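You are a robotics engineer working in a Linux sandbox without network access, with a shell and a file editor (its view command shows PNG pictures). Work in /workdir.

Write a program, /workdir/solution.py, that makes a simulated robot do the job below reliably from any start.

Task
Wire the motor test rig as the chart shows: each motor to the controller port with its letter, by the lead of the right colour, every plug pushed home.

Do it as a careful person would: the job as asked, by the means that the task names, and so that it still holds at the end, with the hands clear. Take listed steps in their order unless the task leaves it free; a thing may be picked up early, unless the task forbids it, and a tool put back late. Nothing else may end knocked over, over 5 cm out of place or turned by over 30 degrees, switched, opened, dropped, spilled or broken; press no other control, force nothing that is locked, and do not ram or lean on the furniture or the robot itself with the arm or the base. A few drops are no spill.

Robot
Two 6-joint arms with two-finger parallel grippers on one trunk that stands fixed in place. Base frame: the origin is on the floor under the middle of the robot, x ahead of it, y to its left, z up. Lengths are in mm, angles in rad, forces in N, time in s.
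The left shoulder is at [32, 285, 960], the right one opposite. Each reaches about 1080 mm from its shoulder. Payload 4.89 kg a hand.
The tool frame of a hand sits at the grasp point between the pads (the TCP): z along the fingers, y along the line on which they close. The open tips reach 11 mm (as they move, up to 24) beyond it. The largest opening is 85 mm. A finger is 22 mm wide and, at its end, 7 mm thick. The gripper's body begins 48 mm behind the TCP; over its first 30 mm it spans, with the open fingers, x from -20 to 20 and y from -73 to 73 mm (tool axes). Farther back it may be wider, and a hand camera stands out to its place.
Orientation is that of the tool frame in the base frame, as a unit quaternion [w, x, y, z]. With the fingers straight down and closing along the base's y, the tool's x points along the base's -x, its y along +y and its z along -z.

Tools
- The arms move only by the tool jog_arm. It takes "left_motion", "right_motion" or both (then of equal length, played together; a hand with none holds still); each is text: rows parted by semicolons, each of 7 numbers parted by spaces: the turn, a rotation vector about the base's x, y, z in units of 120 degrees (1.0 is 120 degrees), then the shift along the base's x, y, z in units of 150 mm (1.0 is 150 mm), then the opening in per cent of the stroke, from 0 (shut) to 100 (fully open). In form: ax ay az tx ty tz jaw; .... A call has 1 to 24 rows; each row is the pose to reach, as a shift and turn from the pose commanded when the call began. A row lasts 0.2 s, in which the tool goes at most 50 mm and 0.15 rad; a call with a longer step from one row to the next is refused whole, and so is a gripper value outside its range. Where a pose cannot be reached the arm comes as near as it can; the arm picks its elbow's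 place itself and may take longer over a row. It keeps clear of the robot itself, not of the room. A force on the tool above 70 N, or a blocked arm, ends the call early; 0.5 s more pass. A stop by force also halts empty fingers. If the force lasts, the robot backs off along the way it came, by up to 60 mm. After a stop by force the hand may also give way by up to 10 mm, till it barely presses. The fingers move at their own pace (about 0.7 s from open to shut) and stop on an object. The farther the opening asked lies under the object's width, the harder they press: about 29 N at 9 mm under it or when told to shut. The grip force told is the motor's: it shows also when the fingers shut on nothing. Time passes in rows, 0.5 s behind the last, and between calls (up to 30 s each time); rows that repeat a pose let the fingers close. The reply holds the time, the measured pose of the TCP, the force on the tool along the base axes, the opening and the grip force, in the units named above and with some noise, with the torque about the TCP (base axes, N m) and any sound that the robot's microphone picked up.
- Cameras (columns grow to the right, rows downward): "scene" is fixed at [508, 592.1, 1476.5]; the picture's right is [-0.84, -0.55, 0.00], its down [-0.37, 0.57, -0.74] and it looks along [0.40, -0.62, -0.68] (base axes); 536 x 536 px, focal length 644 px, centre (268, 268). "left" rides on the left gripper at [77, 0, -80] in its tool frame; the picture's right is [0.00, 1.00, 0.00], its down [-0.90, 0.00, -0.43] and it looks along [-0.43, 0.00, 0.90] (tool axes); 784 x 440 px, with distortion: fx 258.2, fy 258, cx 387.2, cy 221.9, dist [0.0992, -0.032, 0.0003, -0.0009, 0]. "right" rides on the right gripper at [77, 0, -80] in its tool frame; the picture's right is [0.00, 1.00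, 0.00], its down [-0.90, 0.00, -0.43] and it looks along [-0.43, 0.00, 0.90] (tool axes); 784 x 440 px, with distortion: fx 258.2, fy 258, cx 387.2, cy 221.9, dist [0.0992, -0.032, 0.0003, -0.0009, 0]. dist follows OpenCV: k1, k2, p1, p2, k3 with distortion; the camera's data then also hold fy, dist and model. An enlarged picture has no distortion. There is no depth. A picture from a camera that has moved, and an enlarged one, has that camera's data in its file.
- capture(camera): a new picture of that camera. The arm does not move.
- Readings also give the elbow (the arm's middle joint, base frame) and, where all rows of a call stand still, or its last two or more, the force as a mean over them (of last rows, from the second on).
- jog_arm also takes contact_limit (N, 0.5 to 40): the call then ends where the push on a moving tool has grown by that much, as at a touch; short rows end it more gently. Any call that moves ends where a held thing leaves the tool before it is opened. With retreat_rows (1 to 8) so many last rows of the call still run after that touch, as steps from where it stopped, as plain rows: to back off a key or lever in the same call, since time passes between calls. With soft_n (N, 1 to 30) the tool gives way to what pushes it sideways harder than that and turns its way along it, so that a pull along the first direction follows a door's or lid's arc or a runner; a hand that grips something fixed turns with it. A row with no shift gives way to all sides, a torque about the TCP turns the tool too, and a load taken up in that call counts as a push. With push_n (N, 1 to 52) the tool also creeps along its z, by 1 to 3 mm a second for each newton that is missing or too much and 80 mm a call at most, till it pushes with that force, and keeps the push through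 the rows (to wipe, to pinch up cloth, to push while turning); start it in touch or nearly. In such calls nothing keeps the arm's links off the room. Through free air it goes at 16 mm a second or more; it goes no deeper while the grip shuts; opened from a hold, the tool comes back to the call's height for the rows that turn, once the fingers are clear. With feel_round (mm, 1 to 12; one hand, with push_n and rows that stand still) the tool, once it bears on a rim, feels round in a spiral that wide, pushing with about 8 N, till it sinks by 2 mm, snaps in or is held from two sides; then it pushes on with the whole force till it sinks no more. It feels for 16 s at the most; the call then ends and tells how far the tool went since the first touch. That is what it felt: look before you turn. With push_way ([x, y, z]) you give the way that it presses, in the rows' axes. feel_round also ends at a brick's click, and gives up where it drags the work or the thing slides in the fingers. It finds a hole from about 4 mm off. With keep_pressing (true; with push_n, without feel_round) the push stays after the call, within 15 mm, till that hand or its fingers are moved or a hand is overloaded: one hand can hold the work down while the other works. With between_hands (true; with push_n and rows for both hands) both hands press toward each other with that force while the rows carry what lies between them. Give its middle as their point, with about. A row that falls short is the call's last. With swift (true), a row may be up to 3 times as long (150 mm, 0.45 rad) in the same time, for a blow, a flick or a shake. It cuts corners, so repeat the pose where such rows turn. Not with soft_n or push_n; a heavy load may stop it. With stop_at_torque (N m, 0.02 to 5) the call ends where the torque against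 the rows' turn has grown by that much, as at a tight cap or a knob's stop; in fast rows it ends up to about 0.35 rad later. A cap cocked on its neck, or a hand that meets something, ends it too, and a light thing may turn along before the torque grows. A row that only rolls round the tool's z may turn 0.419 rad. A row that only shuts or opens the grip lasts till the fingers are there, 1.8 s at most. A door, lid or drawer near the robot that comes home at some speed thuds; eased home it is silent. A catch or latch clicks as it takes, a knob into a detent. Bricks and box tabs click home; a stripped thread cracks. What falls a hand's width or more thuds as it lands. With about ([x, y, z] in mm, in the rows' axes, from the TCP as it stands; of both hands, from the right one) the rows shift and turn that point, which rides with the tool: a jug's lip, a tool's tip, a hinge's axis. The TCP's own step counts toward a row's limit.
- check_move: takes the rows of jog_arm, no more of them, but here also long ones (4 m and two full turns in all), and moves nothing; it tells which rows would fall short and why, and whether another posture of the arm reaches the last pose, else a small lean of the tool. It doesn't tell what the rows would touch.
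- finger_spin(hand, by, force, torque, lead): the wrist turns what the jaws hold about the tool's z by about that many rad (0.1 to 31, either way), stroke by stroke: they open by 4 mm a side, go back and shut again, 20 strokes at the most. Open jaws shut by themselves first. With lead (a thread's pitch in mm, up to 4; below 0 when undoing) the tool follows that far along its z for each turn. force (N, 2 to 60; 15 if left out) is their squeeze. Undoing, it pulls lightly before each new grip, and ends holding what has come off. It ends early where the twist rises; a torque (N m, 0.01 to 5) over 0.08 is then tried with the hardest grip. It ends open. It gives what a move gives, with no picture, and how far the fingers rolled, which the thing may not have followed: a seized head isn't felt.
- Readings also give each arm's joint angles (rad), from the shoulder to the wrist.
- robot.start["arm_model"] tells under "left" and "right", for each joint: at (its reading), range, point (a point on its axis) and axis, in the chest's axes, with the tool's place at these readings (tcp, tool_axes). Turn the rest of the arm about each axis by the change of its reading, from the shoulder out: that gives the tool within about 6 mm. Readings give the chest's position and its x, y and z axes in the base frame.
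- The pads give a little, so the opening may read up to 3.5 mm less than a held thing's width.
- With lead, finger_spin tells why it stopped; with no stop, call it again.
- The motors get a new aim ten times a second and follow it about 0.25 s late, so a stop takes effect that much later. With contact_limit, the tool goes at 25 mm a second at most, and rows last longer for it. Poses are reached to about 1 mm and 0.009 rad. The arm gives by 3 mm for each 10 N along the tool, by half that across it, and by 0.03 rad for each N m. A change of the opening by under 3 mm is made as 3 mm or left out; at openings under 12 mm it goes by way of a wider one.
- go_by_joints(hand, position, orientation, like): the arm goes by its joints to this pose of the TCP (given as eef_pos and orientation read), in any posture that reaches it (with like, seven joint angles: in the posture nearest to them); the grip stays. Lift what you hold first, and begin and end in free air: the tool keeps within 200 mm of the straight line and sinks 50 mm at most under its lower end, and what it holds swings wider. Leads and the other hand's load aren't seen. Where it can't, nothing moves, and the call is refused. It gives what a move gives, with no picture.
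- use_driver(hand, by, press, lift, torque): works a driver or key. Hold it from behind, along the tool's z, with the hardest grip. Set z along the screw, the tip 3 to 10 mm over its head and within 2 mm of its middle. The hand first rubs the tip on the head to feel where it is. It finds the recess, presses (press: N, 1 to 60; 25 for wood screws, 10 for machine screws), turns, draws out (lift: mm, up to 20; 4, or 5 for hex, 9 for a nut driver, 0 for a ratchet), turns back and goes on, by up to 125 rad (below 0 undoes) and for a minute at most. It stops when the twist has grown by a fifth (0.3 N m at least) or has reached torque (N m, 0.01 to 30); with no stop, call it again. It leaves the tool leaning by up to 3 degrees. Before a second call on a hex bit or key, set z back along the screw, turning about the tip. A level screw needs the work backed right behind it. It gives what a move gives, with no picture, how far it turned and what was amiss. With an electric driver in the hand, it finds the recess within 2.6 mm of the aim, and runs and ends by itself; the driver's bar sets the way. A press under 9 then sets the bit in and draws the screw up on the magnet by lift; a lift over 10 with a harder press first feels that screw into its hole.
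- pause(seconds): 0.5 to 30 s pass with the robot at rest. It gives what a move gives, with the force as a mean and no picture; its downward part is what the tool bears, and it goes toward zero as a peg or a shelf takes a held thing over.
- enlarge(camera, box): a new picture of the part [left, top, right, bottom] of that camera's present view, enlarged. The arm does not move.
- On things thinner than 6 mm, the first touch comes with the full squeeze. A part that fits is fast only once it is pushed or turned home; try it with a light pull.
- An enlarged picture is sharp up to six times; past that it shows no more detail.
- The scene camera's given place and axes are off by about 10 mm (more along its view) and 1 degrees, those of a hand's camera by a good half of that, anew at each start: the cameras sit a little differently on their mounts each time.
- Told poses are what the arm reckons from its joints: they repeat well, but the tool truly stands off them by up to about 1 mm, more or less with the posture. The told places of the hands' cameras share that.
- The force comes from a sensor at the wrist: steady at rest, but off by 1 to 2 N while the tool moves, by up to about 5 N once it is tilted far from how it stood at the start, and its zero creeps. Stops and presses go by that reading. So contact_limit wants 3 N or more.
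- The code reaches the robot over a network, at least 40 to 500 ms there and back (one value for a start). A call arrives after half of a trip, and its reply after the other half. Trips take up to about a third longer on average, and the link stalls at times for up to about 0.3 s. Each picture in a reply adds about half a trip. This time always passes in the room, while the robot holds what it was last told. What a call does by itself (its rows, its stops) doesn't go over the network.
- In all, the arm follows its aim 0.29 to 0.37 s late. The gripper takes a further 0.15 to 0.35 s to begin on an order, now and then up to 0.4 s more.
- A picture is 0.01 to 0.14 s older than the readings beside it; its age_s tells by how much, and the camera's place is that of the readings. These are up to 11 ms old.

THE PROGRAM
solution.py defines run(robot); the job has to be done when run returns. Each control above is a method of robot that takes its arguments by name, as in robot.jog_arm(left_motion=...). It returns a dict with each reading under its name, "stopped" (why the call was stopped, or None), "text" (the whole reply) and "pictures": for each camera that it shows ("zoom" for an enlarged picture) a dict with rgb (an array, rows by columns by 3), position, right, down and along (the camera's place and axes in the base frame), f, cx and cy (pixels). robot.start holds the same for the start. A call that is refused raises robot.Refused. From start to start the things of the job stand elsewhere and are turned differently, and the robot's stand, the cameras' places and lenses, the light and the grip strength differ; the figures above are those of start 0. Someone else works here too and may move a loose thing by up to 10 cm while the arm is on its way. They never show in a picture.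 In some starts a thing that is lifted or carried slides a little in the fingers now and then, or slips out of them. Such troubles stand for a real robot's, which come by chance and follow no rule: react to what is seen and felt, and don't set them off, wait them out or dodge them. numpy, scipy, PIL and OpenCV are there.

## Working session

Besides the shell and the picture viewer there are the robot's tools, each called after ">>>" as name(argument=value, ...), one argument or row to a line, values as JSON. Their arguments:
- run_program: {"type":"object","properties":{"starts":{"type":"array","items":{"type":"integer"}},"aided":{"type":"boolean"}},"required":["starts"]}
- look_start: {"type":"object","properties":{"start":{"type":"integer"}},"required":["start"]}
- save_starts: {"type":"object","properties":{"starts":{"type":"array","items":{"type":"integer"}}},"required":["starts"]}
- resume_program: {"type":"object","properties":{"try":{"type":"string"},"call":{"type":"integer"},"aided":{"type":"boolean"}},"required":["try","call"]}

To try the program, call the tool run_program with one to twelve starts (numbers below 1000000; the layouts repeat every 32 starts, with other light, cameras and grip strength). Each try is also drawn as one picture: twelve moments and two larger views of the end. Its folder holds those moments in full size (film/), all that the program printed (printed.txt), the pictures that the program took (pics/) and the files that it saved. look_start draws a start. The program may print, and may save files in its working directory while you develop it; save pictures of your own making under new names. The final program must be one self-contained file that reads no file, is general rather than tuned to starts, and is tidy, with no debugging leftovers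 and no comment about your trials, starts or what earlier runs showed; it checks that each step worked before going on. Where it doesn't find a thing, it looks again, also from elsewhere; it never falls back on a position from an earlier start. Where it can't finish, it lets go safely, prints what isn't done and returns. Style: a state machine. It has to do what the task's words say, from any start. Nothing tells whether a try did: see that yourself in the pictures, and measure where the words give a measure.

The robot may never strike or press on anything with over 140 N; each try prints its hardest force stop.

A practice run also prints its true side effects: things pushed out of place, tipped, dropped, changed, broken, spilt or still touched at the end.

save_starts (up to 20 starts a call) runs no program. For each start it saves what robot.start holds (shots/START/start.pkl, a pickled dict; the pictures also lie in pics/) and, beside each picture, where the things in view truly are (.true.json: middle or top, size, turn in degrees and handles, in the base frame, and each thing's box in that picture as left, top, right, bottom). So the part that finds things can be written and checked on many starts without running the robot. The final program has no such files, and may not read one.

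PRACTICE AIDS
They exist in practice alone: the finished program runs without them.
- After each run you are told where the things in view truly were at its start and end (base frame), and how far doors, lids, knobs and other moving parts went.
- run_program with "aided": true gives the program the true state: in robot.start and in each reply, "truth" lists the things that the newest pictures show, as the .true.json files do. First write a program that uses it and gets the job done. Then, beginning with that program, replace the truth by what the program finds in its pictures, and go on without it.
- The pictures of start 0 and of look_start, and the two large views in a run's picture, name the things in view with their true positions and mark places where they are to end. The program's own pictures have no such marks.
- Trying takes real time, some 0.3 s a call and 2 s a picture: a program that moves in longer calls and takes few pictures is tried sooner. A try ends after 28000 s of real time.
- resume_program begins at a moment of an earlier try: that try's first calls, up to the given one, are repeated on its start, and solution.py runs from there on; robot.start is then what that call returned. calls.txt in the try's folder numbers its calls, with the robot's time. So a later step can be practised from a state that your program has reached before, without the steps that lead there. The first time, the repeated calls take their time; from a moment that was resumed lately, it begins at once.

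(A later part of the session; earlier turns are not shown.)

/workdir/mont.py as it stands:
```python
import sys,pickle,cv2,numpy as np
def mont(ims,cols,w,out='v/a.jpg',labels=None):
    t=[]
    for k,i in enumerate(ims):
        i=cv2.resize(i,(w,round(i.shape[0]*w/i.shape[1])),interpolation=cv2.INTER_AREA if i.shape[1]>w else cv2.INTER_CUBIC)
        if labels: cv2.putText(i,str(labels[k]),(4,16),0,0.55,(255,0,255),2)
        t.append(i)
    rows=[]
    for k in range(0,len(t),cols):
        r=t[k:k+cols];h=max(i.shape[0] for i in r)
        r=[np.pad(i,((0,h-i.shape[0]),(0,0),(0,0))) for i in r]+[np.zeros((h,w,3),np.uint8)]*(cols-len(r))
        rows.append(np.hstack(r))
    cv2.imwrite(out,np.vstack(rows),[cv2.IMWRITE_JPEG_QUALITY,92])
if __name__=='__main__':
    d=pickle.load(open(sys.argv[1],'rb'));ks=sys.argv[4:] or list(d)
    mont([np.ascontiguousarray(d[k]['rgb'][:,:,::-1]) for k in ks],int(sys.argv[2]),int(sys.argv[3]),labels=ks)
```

```bash
cd /workdir && cat src/f_plug.py
```

```text
# ---------------------------------------------------------------- plugs

# Plug frame: in the middle of the body's front face, z along the blade, x across the broad faces' width.
PLUG_WIDE, PLUG_THIN, PLUG_BODY, BLADE = 15.0, 10.0, 17.0, 7.0
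PLUG_PARTS = [(np.array([0, 0, -PLUG_BODY / 2]), np.array([PLUG_WIDE, PLUG_THIN, PLUG_BODY]) / 2),
              (np.array([0, 0, BLADE / 2]), np.array([11.8, 4.8, BLADE]) / 2),
              (np.array([0, 0, -PLUG_BODY - 12]), np.array([2.6, 2.6, 12]))]
PINCH = 4.5  # so much of the body's front end is between the right fingers
BEVEL = 0.15
PLUG_MIDDLE = PLUG_PARTS[0][0]


def plug_edges():
    """Points on the edges of body and blade, with each edge's direction, its two faces' normals and its part."""
    rows = []
    for part, (middle, half) in enumerate(PLUG_PARTS[:2]):
        for along in range(3):
            first, second = np.eye(3)[(along + 1) % 3], np.eye(3)[(along + 2) % 3]
            for a, b in itertools.product((first, -first), (second, -second)):
                if part == 0 or (a + b)[2] >= 0:
                    rows += [(middle + (a + b) * (half - BEVEL) + t * np.eye(3)[along], np.eye(3)[along], a, b, [part] * 3)
                             for t in np.linspace(1.2 - half[along], half[along] - 1.2, int(half[along] * 1.2) + 1)]
    points, directions, first, second, part = np.array(rows).transpose(1, 0, 2)
    return points, directions, first, second, part[:, 0]


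PLUG_EDGES = plug_edges()


def finger_boxes(tool, gap):
    """Frames and half sizes of a hand's two finger ends, with a little to spare."""
    return [(tool @ Pose([0, side * (gap / 2 + 4), TIP - 24], np.eye(3)), np.array([12.2, 3.7, 25.2])) for side in (-1, 1)]


def crossing(start, way, half):
    """How far from their starts lines enter and leave a box round the origin."""
    ends = (np.array([-half, half])[:, None] - start) / (way + 1e-9)
    return ends.min(0).max(1), ends.max(0).min(1)


def visible_edges(view, plug, fingers=(), with_blade=False):
    """The plug's edge points in view, their outward normals in the picture, and which are on its outline."""
    points, directions, first, second, part = PLUG_EDGES
    sight = plug.to_local(view.pose.p) - points
    sight /= np.linalg.norm(sight, axis=1, keepdims=True)
    facing = np.column_stack([np.sum(first * sight, 1), np.sum(second * sight, 1)])
    outline = facing.min(1) < 0
    shown = np.where(outline, facing.max(1) > 0, facing.min(1) > 0.15)
    start = points + (BEVEL + 0.05) * (first + second)
    for frame, half in fingers:
        enter, leave = crossing(frame.to_local(plug.to_world(start)), sight @ plug.R.T @ frame.R, half)
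        shown &= (enter > leave) | (leave < 0)
    for n, (middle, half) in enumerate(PLUG_PARTS):
        enter, leave = crossing(start - middle, sight, half)
        shown &= (enter > leave) | (leave < 0) & (n < 2)
        outline &= (enter > leave) | (part == n) if with_blade else part == 0
    world = plug.to_world(points)
    shown &= view.shows(world)
    pixels = view.project(world[shown])
    along = view.project(plug.to_world(points + directions)[shown]) - pixels
    normals = along[:, ::-1] * [1, -1] / (np.linalg.norm(along, axis=1, keepdims=True) + 1e-9)
    outward = view.project(plug.to_world(points + first + second)[shown]) - pixels
    normals *= np.where(np.sum(normals * outward, 1, keepdims=True) < 0, -1, 1)
    return world[shown], pixels, normals, outline[shown]


class Sighting:
    """A picture, prepared for finding plugs of one colour near a point."""

    def __init__(self, view, colour, near, fingers=()):
        self.view, self.scale, self.fingers = view, view.scale(near), fingers
        self.map, self.with_blade = lead_map(view.rgb, colour, self.scale), colour == "white"
        self.tones = np.sqrt(blur(view.rgb, max(0.5, 0.12 * self.scale)) / WHITE + 0.01)

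    def edge_offsets(self, plug, slip, reach, fine):
        """How far (mm) the picture's edges lie from the plug's, and how clear they are."""
        world, pixels, normals, outline = visible_edges(self.view, plug, self.fingers, self.with_blade)
        if not fine:
            world, pixels, normals, outline = world[outline], pixels[outline], normals[outline], outline[outline]
        step, side = (0.125, 3) if fine else (0.5, 3)
        steps = np.arange(-round(reach / step) - side, round(reach / step) + side + 1) * step
        if not len(world):
            return world, normals, np.zeros(0), np.zeros(0)
        lines = pixels[:, None] + (slip + normals[:, None] * steps[:, None]) * self.scale

        def fall(profile):
            count = len(steps) - 2 * side
            return sum(profile[:, side - k:][:, :count] - profile[:, side + k:][:, :count]
                       for k in range(1, side + 1)) / side

        if fine:
            contrast = np.linalg.norm(fall(sample(self.tones, lines)), axis=2)
            strength = contrast / (contrast.max(1, keepdims=True) + 0.03)
        else:
            strength = np.maximum(fall(sample(self.map, lines)), 0)
        offsets = steps[side:-side]
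        strength = strength * np.exp(-0.5 * (offsets / reach) ** 2)
        best = strength.argmax(1)
        peak = np.maximum(strength - 0.7 * strength.max(1, keepdims=True), 0)
        peak *= np.abs(np.arange(len(offsets)) - best[:, None]) <= side
        return world, normals, peak @ offsets / (peak.sum(1) + 1e-9), strength.max(1)

    def fill(self, plug, slip=0.0):
        """How well the colour fills the plug's body and stops at its outline (0..1)."""
        _, pixels, normals, outline = visible_edges(self.view, plug, self.fingers, self.with_blade)
        if outline.sum() < 6:
            return 0.0
        inside, outside = (sample(self.map, pixels[outline] + self.scale * (slip + d * normals[outline]))
                           for d in (-1.2, 1.5))
        return float(np.mean(inside) - np.mean(outside))

    def tail(self, plug, slip=0.0):
        """How well the colour shows where the cord leaves the plug (0..1)."""
        pixels = self.view.project(plug.to_world([(0, 0, -PLUG_BODY - d) for d in (4, 8, 12, 16)]))
        return float(np.mean(sample(self.map, pixels + self.scale * slip)))


# A plug's pose; by how much (mm) each picture shows it aside of that; the share of its edges found in each.
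Fit = collections.namedtuple("Fit", "plug slips agreement")


def fit_plug(sightings, plug, reaches, fine, firmness=(0.02,) * 6, slips=()):
    """Move a plug pose until its edges lie on the pictures'; firmness holds it to where it began.

    Each picture may slip a little as a whole, so that a swing or a camera's error does not twist the result.
    """
    start, count = plug, len(sightings)
    slips = np.vstack([np.reshape(slips, (-1, 2)), np.zeros((count - len(slips), 2))])
    firmness = np.r_[firmness, np.full(2 * count, 0.4 if count > 1 else 1e3)]
    for reach in reaches:
        middle, rows, offsets, weights = plug.to_world(PLUG_MIDDLE), [], [], []
        for n, sighting in enumerate(sightings):
            world, normals, offset, strength = sighting.edge_offsets(plug, slips[n], reach, fine)
            camera = sighting.view.pose
            v = camera.to_local(world)
            push = np.column_stack([normals, -np.sum(normals * v[:, :2], 1) / v[:, 2]]) @ camera.R.T
            push *= (sighting.view.f / sighting.scale / v[:, 2])[:, None]
            rows.append(np.hstack([push @ plug.R, np.cross(world - middle, push) @ plug.R / 10,
                                   np.kron(np.eye(count)[n], normals)]))
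            offsets.append(offset)
            weights.append(strength ** 2)
        ends = np.cumsum([len(offset) for offset in offsets])
        rows, offsets, weights = np.vstack(rows), np.concatenate(offsets), np.concatenate(weights)
        drift = np.r_[(middle - start.to_world(PLUG_MIDDLE)) @ plug.R, 10 * turn_between(start.R, plug.R) @ plug.R,
                      slips.ravel()]
        change = np.zeros(len(drift))
        for tolerance in (reach, reach / 2, reach / 4, reach / 4):
            trust = weights / (1 + ((offsets - rows @ change) / tolerance) ** 2)
            change = np.linalg.solve(rows.T * trust @ rows + np.diag(firmness + 0.03),
                                     rows.T * trust @ offsets - firmness * drift)
        plug = plug.turned(plug.R @ change[3:6] / 10, middle).shifted(plug.R @ change[:3])
        slips += change[6:].reshape(-1, 2)
        found = np.split(np.sqrt(weights) * (np.abs(offsets - rows @ change) < 0.3), ends[:-1])
    return Fit(plug, slips, np.array([part.sum() / max(len(part), 1) for part in found]))


def polish(sightings, fit, reaches=(1.0, 0.7, 0.7, 0.5)):
    """The best of several fits that begin a little turned about the plug's axis."""
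    fits = [fit_plug(sightings, fit.plug @ Pose(np.zeros(3), turn(Z * spin * DEG)), reaches, True, slips=fit.slips)
            for spin in (0, -4, 4, -9, 9)]
    return max(fits, key=lambda fit: fit.agreement.mean())


def find_plug(sightings, expected, reach):
    """The best fit for a plug that hangs within reach (mm) of the expected one, and its score."""
    steps = np.arange(-reach, reach + 1, 3.0)
    grid = expected.to_world(PLUG_MIDDLE) + np.stack(np.meshgrid(steps, steps, steps, indexing="ij"), -1)
    solids = [blur(cv2.erode(blur(s.map, 0.7 * s.scale), disc(2.8 * s.scale)), 1.5 * s.scale) * s.view.clear
              for s in sightings]
    score = np.prod([0.05 + s.view.sample(grid, solid) * s.view.shows(grid) for s, solid in zip(sightings, solids)], 0)
    peaks = np.argwhere((score == ndimage.maximum_filter(score, 7)) & (score > 0.25 ** len(sightings)))
    score *= 1 - 0.25 * np.linalg.norm(grid - expected.to_world(PLUG_MIDDLE), axis=-1) / reach
    window = sheet(np.zeros(2), np.array([1, 0]), np.array([0, 1]), 17, 17, 1.0).reshape(-1, 2) + 0.5
    best = (0.0, None)
    for peak in sorted(map(tuple, peaks), key=lambda p: -score[p])[:6]:
        masses = [sample(solid, s.view.project(grid[peak]) + window * s.scale) ** 2 + 1e-6
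                  for s, solid in zip(sightings, solids)]
        slips = [mass @ window / mass.sum() for mass in masses]
        tilts = [np.zeros(3), *(0.5 * RING[::2] @ expected.R.T)]
        poses = [turn(tilt) @ expected.R @ turn(Z * spin) for tilt in tilts for spin in np.arange(4) * math.pi / 4]
        poses = [Pose(grid[peak] - R @ (PLUG_MIDDLE + d * Z), R) for R in poses for d in (0, 3)]

        def looks(pose, slips):
            return np.mean([0.5 * s.fill(pose, d) + 0.3 * s.tail(pose, d) for s, d in zip(sightings, slips)])

        for pose in sorted(poses, key=lambda p: -looks(p, slips))[:10]:
            fit = fit_plug(sightings, pose, (5, 3, 2, 2), False, slips=slips)
            fit = fit_plug(sightings, fit.plug, (1.5, 1.0, 0.7), True, slips=fit.slips)
            merit = fit.agreement.mean() + looks(fit.plug, fit.slips) - 0.03 * max(0, np.abs(fit.slips).max() - 2)
            best = max(best, (merit, fit), key=lambda pair: pair[0])
    merit, fit = best
    if fit is not None:
        flip = Pose(np.zeros(3), turn(Z * math.pi * (fit.plug.R[:, 0] @ expected.R[:, 0] < 0)))
        fit = polish(sightings, fit._replace(plug=fit.plug @ flip))
    return fit, merit


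def squared(plug, across):
    """A plug turned so that the faces nearest to being square to a direction are so exactly."""
    shares = across @ plug.R
    axis = np.abs(shares).argmax()
    return plug.turned(cross(plug.R[:, axis] * np.sign(shares[axis]), across), plug.to_world(PLUG_MIDDLE))


def nose_grip(slant, side):
    """The tool pose in the plug's frame that pinches the narrow faces' front end, from one side and a little above."""
    R = axes(math.sin(slant) * Z - math.cos(slant) * side, Z)
    return Pose(-PINCH * Z - R @ [-11, 0, TIP - 9], R)


def plug_grip(slant, side, short=3.0):
    """The tool pose in the plug's frame: slanted from the plug's axis toward one side, the camera by the blade.

    The fingers' foremost corners stay short of the body's front face by so many mm.
    """
    R = axes(math.cos(slant) * Z - math.sin(slant) * side, Z)
    return Pose(-short * Z - R @ [11, 0, TIP], R)
```

```bash
cd /workdir && cat src/h_job.py
```

```text
# ---------------------------------------------------------------- the job

CORD_OPENING = 15.0


def first_of(options, allowed):
    """The cheapest of some (cost, choice) pairs that is allowed."""
    for _, choice in sorted(options, key=lambda option: option[0]):
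        if allowed(choice):
            return choice
    raise Setback("the arms have no pose for this step")


def crosswise(lean):
    """The right tool's axes for holding a cord up so that its long end leaves toward the left."""
    return turn(heading(-70 * DEG) * lean) @ leaning(-105 * DEG, 5 * DEG)


def curling(point, toward, tilt):
    """A plug whose cord leaves it tilted from the vertical toward an azimuth, and curls on that way."""
    return Pose(point, axes(-math.cos(tilt) * Z - math.sin(tilt) * heading(toward), heading(toward)))


class Job:
    """The state machine. Each state is a method that returns the next one."""

    def __init__(self, robot):
        self.hands = Hands(robot)
        self.room = None
        self.wiring = {}    # colour: (index of its port, index of its motor) in SOCKETS
        self.seen_at = {}   # colour: where that lead last lay
        self.todo = []
        self.filled = []
        self.colour = None
        self.held = {}      # hand: the pose of the plug in its fingers, in the tool's frame

    @property
    def rig(self):
        return self.room.rig

    @property
    def yaw(self):
        return azimuth(self.rig.R[:, 0])

    # ------------------------------------------------------------ survey

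    def find_rig(self):
        hands = self.hands
        for x, y, z, lean in ((620, 250, 1030, 20), (540, 250, 1080, 16), (660, 330, 1080, 24), (640, 130, 1080, 20),
                              (560, 470, 1080, 20)):
            hands.move("left", Pose([x, y, z], leaning(0, lean * DEG)), rest=2)
            view = hands.look("left", np.array([x + 170, y, BENCH_HEIGHT + 50]), 640)
            rig = spot_rig(view)
            if rig is not None:
                self.room = Room(hands, rig)
                return self.measure_rig
        raise Setback("could not find the rig")

    def measure_rig(self):
        hands, room = self.hands, self.room
        middle = self.rig.to_world([30, 0, 56])
        views = [("left", room.look_from("left", middle, self.yaw + toward * DEG, lean * DEG, distance, 330, 0))
                 for toward, lean, distance in ((0, 20, 240), (55, 5, 220), (-55, 5, 220), (-90, 20, 230), (0, 35, 300))]
        room.travel("left", room.home("left").shifted(100 * Y))
        views += [("right", room.look_from("right", middle, toward * DEG, lean * DEG, distance, 340, 5 * DEG))
                  for toward, lean, distance in ((55, 22, 330), (20, 25, 380))]
        room.travel("right", room.home("right"))
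        room.rig, hands.mount = calibrate(views, self.rig)
        for hand in HANDS:
            hands.white[hand] = hands.white[hand] / WHITE * socket_white([v for h, v in views if h == hand], self.rig)
        self.letters = read_rig([view for _, view in views], self.rig)
        return self.study_chart

    def study_chart(self):
        for toward, lean, distance, aside in ((0, 62, 470, -70), (-10, 50, 560, -70), (10, 62, 560, 60), (-20, 62, 560, -200)):
            view = self.room.look_from("left", self.rig.p + [260, aside, 180], toward * DEG, lean * DEG, distance, 760, 12 * DEG)
            try:
                colours, self.room.chart = read_chart(view)
            except Setback:
                continue
            ports, motors = self.letters
            self.wiring = {c: (ports.index(letter), 5 + motors.index(letter)) for letter, c in colours.items()}
            self.todo = sorted(self.wiring, key=lambda c: -self.wiring[c][1])
            self.room.travel("left", self.room.home("left"))
            return self.choose_lead
        raise Setback("could not read the chart")

    # ------------------------------------------------------------ off the bench

    def bench_map(self, centre, distance):
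        centre = np.r_[centre[:2], self.rig.p[2]]
        toward = 0.6 * azimuth(centre - SHOULDER)
        view = self.room.look_from("right", centre, toward, 4 * DEG, distance, 1.8 * distance, 14 * DEG)
        return BenchMap(view, centre, self.rig)

    def find_lead(self, colour):
        """A bench map that shows the lead well, and the lead in it."""
        places = [(self.seen_at[colour], 330)] if colour in self.seen_at else []
        places += [(self.rig.p + [x, y, 0], 440) for x, y in ((60, -290), (60, -480), (150, -400), (-30, -330),
                                                             (60, -700), (-40, -60), (150, -100))]
        for centre, distance in places:
            for _ in range(3):
                bench = self.bench_map(centre, distance)
                leads = {c: bench.lead(c) for c in self.todo}
                self.seen_at.update({c: lead.spots.mean(0) for c, lead in leads.items() if lead})
                lead = leads[colour]
                if lead is None:
                    break
                if lead.score > 130 or norm((self.seen_at[colour] - centre)[:2]) < 35:
                    return bench, leads
                centre, distance = self.seen_at[colour], 330
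        raise Setback(f"could not find the {colour} lead")

    def choose_lead(self):
        """Take the next lead in the order of the motors, unless another one lies across it."""
        self.hands.opening["right"] = STROKE
        colour, passed = self.todo[0], []
        while True:
            self.bench, leads = self.find_lead(colour)
            passed.append(colour)
            above = [c for c in self.todo if c in leads[colour].under and c not in passed]
            if not above:
                self.colour, self.lead = colour, leads[colour]
                return self.pick_cord
            colour = above[0]

    def cord_grip(self, spot, course, lean):
        """The tool pose with the fingers' lowest corners on the bench beside a cord."""
        R = leaning(course, lean)
        return Pose(np.r_[spot[:2], self.rig.p[2]] - R @ [11 * np.sign(lean), 0, TIP]
                    - 3 * np.sign(lean) * heading(course), R)

    def plan_pick(self, bench, lead, near=None):
        options = []
        for spot, course, straight, length in list(zip(*lead[:4]))[::3]:
            if spot[0] > bench.edge + 18 and length > 18 and (near is None or norm(spot - near) < 14):
                cost = (900 * bench.crowding(spot, course) + 120 * (1 - straight) + max(0, length - 70)
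                        + max(0, length - 110) + 2 * max(0, 40 - length) + 12 * abs(wrap(course - 0.3)))
                options += [(cost + 2.2 * abs(lean), spot, course, lean) for lean in (0, 10, 20, 30, 38, -10, -20, -30)]
        for cost, spot, course, lean in sorted(options, key=lambda o: o[0]):
            pose = self.cord_grip(spot, course, lean * DEG)
            if min(ease("right", pose), ease("right", pose.shifted(45 * Z))) > 0.05:
                if self.room.clearance("right", pose.shifted(4 * Z), CORD_OPENING) > 2.5:
                    return spot, pose
        raise Setback(f"there is no place to take the {self.colour} lead")

    def pick_cord(self):
        hands, room = self.hands, self.room
        spot, pose = self.plan_pick(self.bench, self.lead)
        hands.opening["right"] = CORD_OPENING
        room.travel("right", pose.shifted(45 * Z), rest=2)
        view = hands.look("right", spot, 160)
        across = pose.R[:, 1]
        strip = lead_map(view.sample(sheet(spot, across, cross(Z, across), 80, 80, 1.0)), self.colour, 1.0)
        profile = strip[35:46, 32:49].mean(0)
        if profile.max() < 0.35:
            raise Setback(f"the {self.colour} lead is no longer where it was")
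        weights = profile ** 2 * (np.abs(np.arange(17) - profile.argmax()) < 4)
        pose = pose.shifted(across * (weights @ np.arange(-8, 9) / weights.sum()))
        hands.move("right", pose.shifted(11 * Z), speed=90.0)
        if not hands.feel("right", pose.shifted(-8 * Z)):
            raise Setback("the fingers did not meet the bench")
        height = hands.aim["right"].p[2] - pose.p[2]
        print("touch", height, weights @ np.arange(-8, 9) / weights.sum(), "lean", math.acos(-pose.R[2, 2]) / DEG, hands.force("right"))
        hands.move("right", hands.aim["right"].shifted(0.7 * Z))
        gap = hands.jaws("right", 0.0)
        print("gap", gap, hands.force("right"))
        hands.move("right", hands.aim["right"].shifted(45 * Z), speed=90.0)
        if not 1.2 < hands.gap("right") < 5.5:
            raise Setback(f"the fingers missed the {self.colour} cord")
        return self.lift_lead

    def lift_lead(self):
        """Hold the cord up crosswise, so that the hanging plug shows a broad face to the robot."""
        room, rig = self.room, self.rig
        options = [(lean + 0.2 * abs(y + 80), Pose([rig.p[0] + 15, y, rig.p[2] + 350], crosswise(lean * DEG)))
                   for lean in (12, 20, 28) for y in (-80, -110)]
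        room.travel("right", first_of(options, lambda pose: ease("right", pose) > 0.15), speed=120.0)
        return self.take_first

    # ------------------------------------------------------------ from hand to hand

    def sight_plug(self, hand, expected, viewpoints, distance, reach, fingers=()):
        """Find a plug that the other hand holds up, from two viewpoints (azimuth, lean) or more."""
        middle = expected.to_world(PLUG_MIDDLE)
        top = max(self.hands.aim[HANDS[hand == "left"]].p[2] - middle[2], 120)
        cord = np.array([[*(middle + Z * height), 25 + 0.2 * height] for height in np.arange(0, top, 30)])
        sightings = []
        for n, (toward, lean) in enumerate(np.radians(viewpoints)):
            wide = n > 2
            view = self.room.look_from(hand, middle, toward, lean, distance + 60 * wide,
                                       460 if wide else 110 + 3.5 * reach, 8 * DEG, cord)
            sightings.append(Sighting(view, self.colour, middle, fingers))
            for other in sightings[-2::-1][:2]:
                fit, merit = find_plug([other, sightings[-1]], expected, reach if n < 2 else 100)
                print("plug fit", merit, fit and (fit.agreement, fit.slips.ravel()))
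                if merit > 1.1:
                    return fit, [other, sightings[-1]]
        raise Setback(f"could not find the {self.colour} plug")

    def grasp_plug(self, hand, fit, sightings, grips, width, play=20):
        """Close a hand on a plug by the first of these grips that is free."""
        hands, room, plug = self.hands, self.room, fit.plug
        hands.opening[hand] = width + play
        other = room.other_arm(hand)
        grip = first_of(enumerate(grips), lambda grip: all(
            ease(hand, pose) > 0.05 and room.clearance(hand, pose, other=other) > -8 * bool(sightings[0].fingers)
            for pose in (plug @ grip, (plug @ grip).backed(50))))
        cord = np.array([[*plug.to_world([0, 0, -d]), 8] for d in (0, 15, 35, 55)])
        room.travel(hand, (plug @ grip).backed(50), cord, rest=2)
        close = Sighting(hands.look(hand, plug.to_world(PLUG_MIDDLE), 60), self.colour, plug.p, sightings[0].fingers)
        before = plug
        plug, slips, agreement = polish(sightings + [close], fit, (2.0, 1.2, 0.7, 0.5))
        print("close fit", agreement, plug.p - before.p, turn_between(before.R, plug.R) / DEG, slips.ravel(), desc(plug), close.fill(plug, slips[2]))
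        if agreement[-1] < 0.3:
            raise Setback("the plug is not where it was seen")
        hands.settle(hand, plug @ grip)
        held = squared(hands.measured(hand).inverse() @ plug, Y)
        self.held[hand] = held.shifted(-held.to_world(PLUG_MIDDLE)[1] * Y)
        print("force", hands.force(hand), hands.measured(hand).p - (plug @ grip).p)
        gap = hands.jaws(hand, 0.0)
        print("gap", gap)
        self.check_held(hand)
        if not width - 3.5 < gap < width + 1.2:
            raise Setback(f"the fingers did not close squarely on the {self.colour} plug")

    def check_held(self, hand):
        """Look at the plug between the fingers and bring its place in the hand up to date."""
        hands = self.hands
        plug = hands.measured(hand) @ self.held[hand]
        view = hands.look(hand, plug.p, 60)
        view.clear[:] = 1
        sighting = Sighting(view, self.colour, plug.p)
        plug, _, agreement = fit_plug([sighting], plug, (2.5, 1.5, 1.0, 0.7), True, (0.05, 0.05, 0.05, 20, 20, 20))
        held = hands.measured(hand).inverse() @ plug
        print("held", agreement, (held.p - self.held[hand].p) @ held.R, turn_between(self.held[hand].R, held.R) @ held.R / DEG)

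    def take_first(self):
        """The left hand takes the hanging plug by its narrow faces."""
        self.hands.opening["left"] = 60.0
        top = self.hands.aim["right"]
        ahead = azimuth(-top.R[:, 0])
        expected = curling(top.p - 40 * heading(ahead) - 195 * Z, ahead, -12 * DEG)
        fit, sightings = self.sight_plug("left", expected, [(-70, 32), (-10, 30), (-45, 25), (-100, 30), (15, 25)], 270, 36)
        print("A", desc(fit.plug.shifted(-top.p)))
        self.grasp_plug("left", fit, sightings, [plug_grip(slant * DEG, Y) for slant in (36, 42)], PLUG_WIDE)
        return self.let_hang

    def let_hang(self):
        """The right hand lets go, and the left one holds the lead out with the other plug hanging."""
        hands, room, rig = self.hands, self.room, self.rig
        aside = min(rig.p[1] - 280, 10)
        options = [(abs(tilt - 50) + 0.3 * abs(x - 50) + 0.1 * abs(y - aside),
                    curling([rig.p[0] + x, y, rig.p[2] + 430], 150 * DEG, tilt * DEG) @ self.held["left"].inverse())
                   for tilt in (50, 58, 66) for x in (50, 35, 20) for y in (aside, aside + 30)]
        hang = first_of(options, lambda pose: ease("left", pose) > 0.2)
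        if hands.opening["right"] == 0:
            options = [(abs(lean - 30) + far, Pose(hang.p + [-45, -far, -130], crosswise(lean * DEG)))
                       for lean in (30, 40, 50) for far in (120, 140, 160, 180)]
            room.together(hang, first_of(options, lambda pose: room.pair_clearance(hang, pose) > 10), speed=120.0)
            hands.jaws("right", 45.0)
            hands.move("right", hands.aim["right"].shifted([-30, -70, 30]))
        else:
            room.travel("left", hang, speed=120.0)
        return self.pinch_second

    def pinch_second(self):
        """The right hand takes the hanging plug by its nose, and leaves the body free for the left one."""
        hands = self.hands
        top = hands.aim["left"] @ self.held["left"]
        toward = azimuth(top.R[:, 0])
        expected = curling(top.p + 60 * heading(toward) - 240 * Z, toward + math.pi, -14 * DEG)
        hands.opening["right"] = 60.0
        fit, sightings = self.sight_plug("right", expected, [(85, 45), (30, 45), (55, 35), (5, 35), (100, 40)], 300, 45)
        print("B", desc(fit.plug.shifted(-top.p)), toward / DEG)
        self.grasp_plug("right", fit, sightings, [nose_grip(slant * DEG, side) for slant in (12, 17, 22) for side in (Y, -Y)], PLUG_WIDE)
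        return self.plug_motor

    # ------------------------------------------------------------ into the sockets

    def seat(self, socket, height=0.0):
        """The left tool's pose with its plug so high over a socket: by ports from the front, by motors from the left."""
        poses = [self.rig @ Pose(SOCKETS[socket] + height * Z, axes(-Z, side * X)) @ self.held["left"].inverse() for side in (-1, 1)]
        return max(poses, key=lambda pose: pose.R[:, 2] @ self.rig.R @ (X if socket < 5 else -Y))

    def offer_pose(self, left_poses):
        """Where the right hand holds the second plug, ahead of the rig, while the left hand is at the motor."""
        port, motor = self.wiring[self.colour]
        held, room = self.held["right"], self.room
        options = []
        for ahead, aside, toward, lean in itertools.product((-70, -90), (-110, -140, -80), (80, 90, 70), (68, 76, 84)):
            R = leaning(toward * DEG, lean * DEG)
            plug = Pose(self.rig.to_world([ahead, SOCKETS[motor, 1] + aside, 105]), R @ held.R)
            options.append((abs(ahead + 70) + abs(aside + 110) + abs(toward - 80) + lean, plug @ held.inverse()))

        def allowed(pose):
            plug = pose @ held
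            take = plug @ plug_grip(48 * DEG, -X * np.sign(plug.R[0, 0]))
            return (all(room.pair_clearance(left, pose.shifted(rise * Z)) > 8 for left, rise in left_poses)
                    and all(ease("left", p) > 0.08 and room.clearance("left", p, 30) > 10 for p in (take, take.backed(50))))

        return first_of(options, allowed)

    def check_rig(self, socket):
        """Look at the rig from where the left hand is. Returns whether the socket's slot is in plain view."""
        view = self.hands.look("left", self.rig.to_world(SOCKETS[socket]), 300)
        rig, seen = track_rig(view, self.rig, [k for k in range(10) if k not in self.filled])
        print("rig", rig.p - self.rig.p, (azimuth(rig.R[:, 0]) - self.yaw) / DEG, np.array(seen))
        self.room.rig = rig
        return socket in seen

    def push_home(self, socket):
        hands = self.hands
        self.check_held("left")
        hands.settle("left", self.seat(socket, BLADE + 3))
        print("before", hands.force("left"))
        for force, spiral in ((42, 5), (52, 2)):
            hands.play({"left": [hands.aim["left"]] * 3}, push_n=force, push_way=[0, 0, -1], feel_round=spiral)
            off = self.rig.to_local((hands.measured("left") @ self.held["left"]).p) - SOCKETS[socket]
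            print("pushed", off, hands.force("left"), said(self))
            if "snap" in hands.reply["text"]:
                self.filled.append(socket)
                return
        raise Setback("the plug did not snap home")

    def let_go(self, socket, width, way):
        hands = self.hands
        hands.jaws("left", width + 11)
        touched = hands.feel("left", hands.aim["left"].shifted(45 * way), 4.0)
        print("backed", touched, hands.force("left"))
        hands.look("left", self.rig.to_world(SOCKETS[socket] + 5 * Z), 70)

    def plug_motor(self):
        hands, room = self.hands, self.room
        motor = self.wiring[self.colour][1]
        high = first_of(enumerate(self.seat(motor, 130).shifted(-back * X) for back in (0, 20, 40, 60)),
                        lambda pose: ease("left", pose) > 0.1)
        right = self.offer_pose([(high, 50), (self.seat(motor, 25), 0)])
        room.together(high, right.shifted(50 * Z), speed=120.0, rest=2)
        print(self.check_rig(motor))
        right = self.offer_pose([(self.seat(motor, 25), 0)])
        room.together(self.seat(motor, 25), right, speed=80.0, rest=1)
        self.push_home(motor)
        way = unit(Z - hands.aim["left"].R[:, 2])
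        self.let_go(motor, PLUG_WIDE, way)
        hands.move("left", hands.aim["left"].shifted(120 * way), speed=80.0)
        return self.take_second

    def take_second(self):
        """The left hand takes the plug that the right one offers by its broad faces."""
        hands, room = self.hands, self.room
        hands.opening["left"] = 45.0
        hands.move("left", hands.aim["left"].shifted(-200 * X))
        expected = hands.measured("right") @ self.held["right"]
        fit, sightings = self.sight_plug("left", expected, [(-70, 36), (-10, 36), (-45, 25), (-90, 30), (10, 20)], 250, 12,
                                         finger_boxes(hands.measured("right"), PLUG_WIDE))
        print("B2", desc(fit.plug), fit.plug.p - expected.p, turn_between(expected.R, fit.plug.R) / DEG)
        side = -X * np.sign(fit.plug.R[0, 0])
        self.grasp_plug("left", fit, sightings, [plug_grip(48 * DEG, side, 4.5)], PLUG_THIN, 11)
        hands.jaws("right", 28.0)
        hands.move("right", hands.aim["right"].backed(70), speed=100.0)
        room.travel("right", room.home("right"))
        return self.plug_port

    def plug_port(self):
        hands, room = self.hands, self.room
        port = self.wiring[self.colour][0]
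        high = self.seat(port, 60)
        hands.move("left", high.turned(self.rig.R[:, 1] * 20 * DEG, high.p).shifted(self.rig.R @ [-60, -18, 0]), speed=100.0, rest=2)
        print(self.check_rig(port))
        hands.move("left", self.seat(port, 18).shifted(-25 * self.rig.R[:, 0]), speed=80.0)
        hands.move("left", self.seat(port, 15), speed=60.0, rest=1)
        self.push_home(port)
        self.let_go(port, PLUG_THIN, -hands.aim["left"].R[:, 2])
        hands.move("left", hands.aim["left"].backed(100), speed=80.0)
        print("out", hands.force("left"))
        room.look_from("left", self.rig.to_world([10, -30, 110]), self.yaw, 40 * DEG, 400, 560)
        room.look_from("left", self.rig.to_world([10, -30, 110]), self.yaw - 60 * DEG, 15 * DEG, 400, 560)
        room.travel("left", room.home("left"))
        self.todo.remove(self.colour)
        return self.choose_lead if self.todo else None


def run(robot):
    job = Job(robot)
    state = job.find_rig
    while state is not None:
        state = state()
```

```bash
cd /workdir && cat src/dev.py src/main.py mk.py lib.py st.py; ls
```

```text
def desc(p): return f"p={p.p} tilt={math.acos(np.clip(-p.R[2,2],-1,1))/DEG:.1f} nose={p.R[:,2]} wide_az={azimuth(p.R[:,0])/DEG:.1f}"
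# ---- hooks
import pickle, time, os
_T0 = time.time()
_N = [0]
TAG = ['']
np.set_printoptions(precision=2, suppress=True, linewidth=200)
say = print
def print(*a, file=None):
    with open('log.txt', 'a') as f: say(*a, file=file or f)
_look = Hands.look
def _save(name, obj):
    pickle.dump(obj, open(name, 'wb'))
def _dlook(self, hand, target, width):
    v = _look(self, hand, target, width)
    _N[0] += 1
    v.n = _N[0]
    import sys
    tag = sys._getframe(1).f_code.co_name
    rec = dict(n=v.n, tag=tag, note=TAG[0], hand=hand, jpg=cv2.imencode('.png', np.clip(v.rgb * self.white[hand] / WHITE + .5, 0, 255).astype(np.uint8)[:, :, ::-1])[1], white=self.white[hand], f=v.f, centre=v.centre, told=(v.told.p, v.told.R), pose=(v.pose.p, v.pose.R),
               tools={h: (self.measured(h).p, self.measured(h).R, self.gap(h)) for h in HANDS}, target=np.array(target), clock=self.reply['clock'])
    _save('v%03d.pkl' % v.n, rec)
    return v
Hands.look = _dlook
_play = Hands.play
def _dplay(self, paths, **o):
    import sys
    r = _play(self, paths, **o)
    with open('moves.txt', 'a') as f:
        fr = sys._getframe(1); names = []
        while fr and len(names) < 4: names.append(fr.f_code.co_name); fr = fr.f_back
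        for h in paths:
            print('#%d' % CALLS[0], '%.1f' % self.reply['clock'], 'rt%.0f' % (time.time() - _T0), '<'.join(names), h, len(paths[h]), paths[h][-1].p.round(1), self.measured(h).p, 'F', self.force(h), 'gap', self.gap(h), o or '', r or '',
              [l for l in self.reply['text'].split('\n') if not l.startswith(('left', 'right', 'chest', 'clock'))] or '', file=f)
    return r
Hands.play = _dplay

CALLS = [0]
RESUME = None
class _Counted:
    def __init__(self, robot): self._r = robot; self.start = robot.start; self.Refused = robot.Refused
    def __getattr__(self, name):
        f = getattr(self._r, name)
        def g(**k):
            r = f(**k)
            CALLS[0] += 1
            return r
        return g
class _P(pickle.Pickler):
    def persistent_id(self, o):
        if isinstance(o, _Counted): return 'robot'
        if isinstance(o, type) and globals().get(o.__name__) is o: return 'C' + o.__name__
class _U(pickle.Unpickler):
    def persistent_load(self, k): return _ROBOT[0] if k == 'robot' else globals()[k[1:]]
_ROBOT = [None]
def _checkpoint(job, name):
    import copy, io, zlib
    j = copy.copy(job); h = j.hands = copy.copy(job.hands); j.bench = j.lead = None
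    h.reply = {k: v for k, v in h.reply.items() if k not in ('pictures', 'truth')}
    h.lens = {k: dict(v, rgb=np.zeros(v['rgb'].shape[:2] + (0,))) for k, v in h.lens.items()}
    if j.room: j.room = copy.copy(j.room); j.room.hands = h
    b = io.BytesIO(); _P(b, 1).dump((j, name, CALLS[0], _N[0]))
    open('state_%03d_%s.bin' % (CALLS[0], name), 'wb').write(zlib.compress(b.getvalue()))
def begin(robot):
    import io, zlib
    robot = _ROBOT[0] = _Counted(robot)
    if RESUME is None:
        job = Job(robot); return job, job.find_rig
    job, name, CALLS[0], _N[0] = _U(io.BytesIO(zlib.decompress(RESUME))).load()
    print('resumed', name, np.array(robot.start.get('left_eef_pos', [0, 0, 0])) - job.hands.reply['left_eef_pos'], np.array(robot.start.get('right_eef_pos', [0, 0, 0])) - job.hands.reply['right_eef_pos'])
    return job, getattr(job, name)
def truth_of(job, cam='left'):
    t = job.hands.robot.capture(camera=cam).get('truth') or []
    return [(x['centre'], x.get('yaw'), x.get('tilt')) for x in (t['things'] if isinstance(t, dict) else t) if x['name'] == job.colour + ' plug']
PEEK = []
def peek(job, name, width=620):
    robot = job.hands.robot
    s = job.__dict__.get('scene')
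    if s is None:
        s = robot.capture(camera='scene')['pictures']['scene']; s = job.scene = {k: v for k, v in s.items() if k != 'rgb'}
    d = job.rig.to_world([10, -90, 170]) - s['position']
    v = np.array([d @ s['right'], d @ s['down'], d @ s['along']])
    c = v[:2] / v[2] * s['f'] + [s['cx'], s['cy']]; h = min(width / 2 * s['f'] / v[2], 267)
    c = np.clip(c, h, 536 - h)
    p = robot.enlarge(camera='scene', box=[int(x) for x in (*(c - h), *(c + h))])['pictures']['zoom']
    cv2.imwrite('peek_%03d_%s.jpg' % (CALLS[0], name), p['rgb'][:, :, ::-1])
def steps(job, state, until=None):
    while state is not None and state.__name__ != until:
        TAG[0] = job.colour
        _checkpoint(job, state.__name__)
        print('--', state.__name__, job.colour, 'call', CALLS[0], 'pic', _N[0] + 1, 't', job.hands.reply['clock'])
        name = state.__name__
        state = state()
        if name in PEEK: peek(job, name)
    if state is not None: _checkpoint(job, state.__name__)
    return state
def resync(job, robot):
    h = job.hands; h.reply = robot.start
    for k in HANDS: h.aim[k] = h.measured(k)
def said(job): return [l[:90] for l in job.hands.reply["text"].split("\n") if not l.startswith(("left", "right", "chest", "clock"))]

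PEEK += ['plug_port']
def run(robot):
    job, state = begin(robot)
    try:
        steps(job, state)
    except Setback as e:
        import traceback; print(traceback.format_exc()[-700:]); peek(job, 'fail'); say('SETBACK', job.colour, e)
    say('todo', job.todo, 'real', round(time.time() - _T0))
#!/usr/bin/env python3
"""mk.py main.py [state.bin]"""
import sys,glob,py_compile
t=''.join(open(f).read() for f in sorted(glob.glob('/workdir/src/[a-h]_*.py')))
if len(sys.argv)>1:
    t+=open('/workdir/src/dev.py').read()
    if len(sys.argv)>2: t+='RESUME = %r\n'%open(glob.glob(sys.argv[2])[0],'rb').read()
    t+=open(sys.argv[1]).read()
open('/workdir/solution.py','w').write(t);py_compile.compile('/workdir/solution.py',doraise=True)
import glob,pickle,os,time
for _f in sorted(glob.glob('/workdir/src/[a-h]_*.py')):
    if os.path.basename(_f)[1]=='_': exec(compile(open(_f).read(),_f,'exec'))
from mont import mont
np.set_printoptions(precision=2,suppress=True,linewidth=200)
def load(run,n):
    r=pickle.load(open(glob.glob(f'/workdir/runs/{run}')[0]+f'/v{n:03d}.pkl','rb'))
    v=View.__new__(View);v.rgb=cv2.imdecode(r['jpg'],1)[:,:,::-1].astype(np.float32);v.rgb=(v.rgb*(WHITE/r.get('white',WHITE))).astype(np.float32);v.f=r['f'];v.centre=r['centre']
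    v.told=Pose(*r['told']);v.pose=Pose(*r['pose']);v.r=r;v.n=n;v.hand=r['hand'];v.tag=r['tag']
    v.tools={h:Pose(*t[:2]) for h,t in r['tools'].items()};v.gaps={h:t[2] for h,t in r['tools'].items()}
    v.clear=np.ones(v.rgb.shape[:2],np.float32);v.hide(placed(v.tools[v.hand],hand_balls(v.gaps[v.hand])[:FINGER_BALLS]))
    return v
def loadall(run): return [load(run,int(f[-7:-4])) for f in sorted(glob.glob(f'/workdir/runs/{run}/v???.pkl'))]
def bgr(v): return np.ascontiguousarray(np.clip(v.rgb if hasattr(v,'rgb') else v,0,255).astype(np.uint8)[:,:,::-1])
def dots(im,uv,col=(255,0,255),r=2):
    for u in np.reshape(uv,(-1,2)): cv2.circle(im,(int(u[0]*8),int(u[1]*8)),int(r*8),col,-1,cv2.LINE_AA,3)
    return im
def crop(v,plug,w=50,edges=True,extra=None):
    c=v.project(plug.to_world(PLUG_MIDDLE));s=v.scale(plug.p);k=300/(w*s)
    M=np.array([[k,0,150-k*c[0]],[0,k,150-k*c[1]]]);im=cv2.warpAffine(bgr(v),M,(300,300),flags=cv2.INTER_CUBIC)
    if edges: dots(im,visible_edges(v,plug)[1]*k+M[:,2],r=.9)
    if extra is not None: dots(im,v.project(extra)*k+M[:,2],(0,255,255),r=1.2)
    return im
exec(open('/workdir/src/dev.py').read().split('# ---- hooks')[0])
exec(open('lib.py').read())
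import zlib,io
class _U(pickle.Unpickler):
    def persistent_load(self, k): return None if k == 'robot' else globals()[k[1:]]
def state(f): return _U(io.BytesIO(zlib.decompress(open(glob.glob(f)[0],'rb').read()))).load()[0]

def cases(kind):
    import re
    out=[]
    for f in sorted(glob.glob('runs/*/log.txt')):
        run=f.split('/')[1]
        if run<'024': continue
        for l in open(f):
            w=l.split()
            if re.match('-- '+kind,l): out.append((run,int(w[4]),int(w[6]),w[2]))
    return out
__pycache__
ba.py
base.py
k0.py
k1.py
k10.py
k2.py
k3.py
k4.py
k5.py
k6.py
k7.py
k8.py
k9.py
lg.py
lib.py
mk.py
mk.sh
mock.py
mont.py
old_h_job_P.txt
ov.py
p6.pkl
pics
pk.py
pv.py
rod.py
rod2.py
rod3.py
runs
shots
solution.py
src
st.py
start0
t1.py
t2.py
t3.py
t4.py
t5.py
t6.py
t7.py
t8.py
t9.py
tr.py
v
x6.pkl
```

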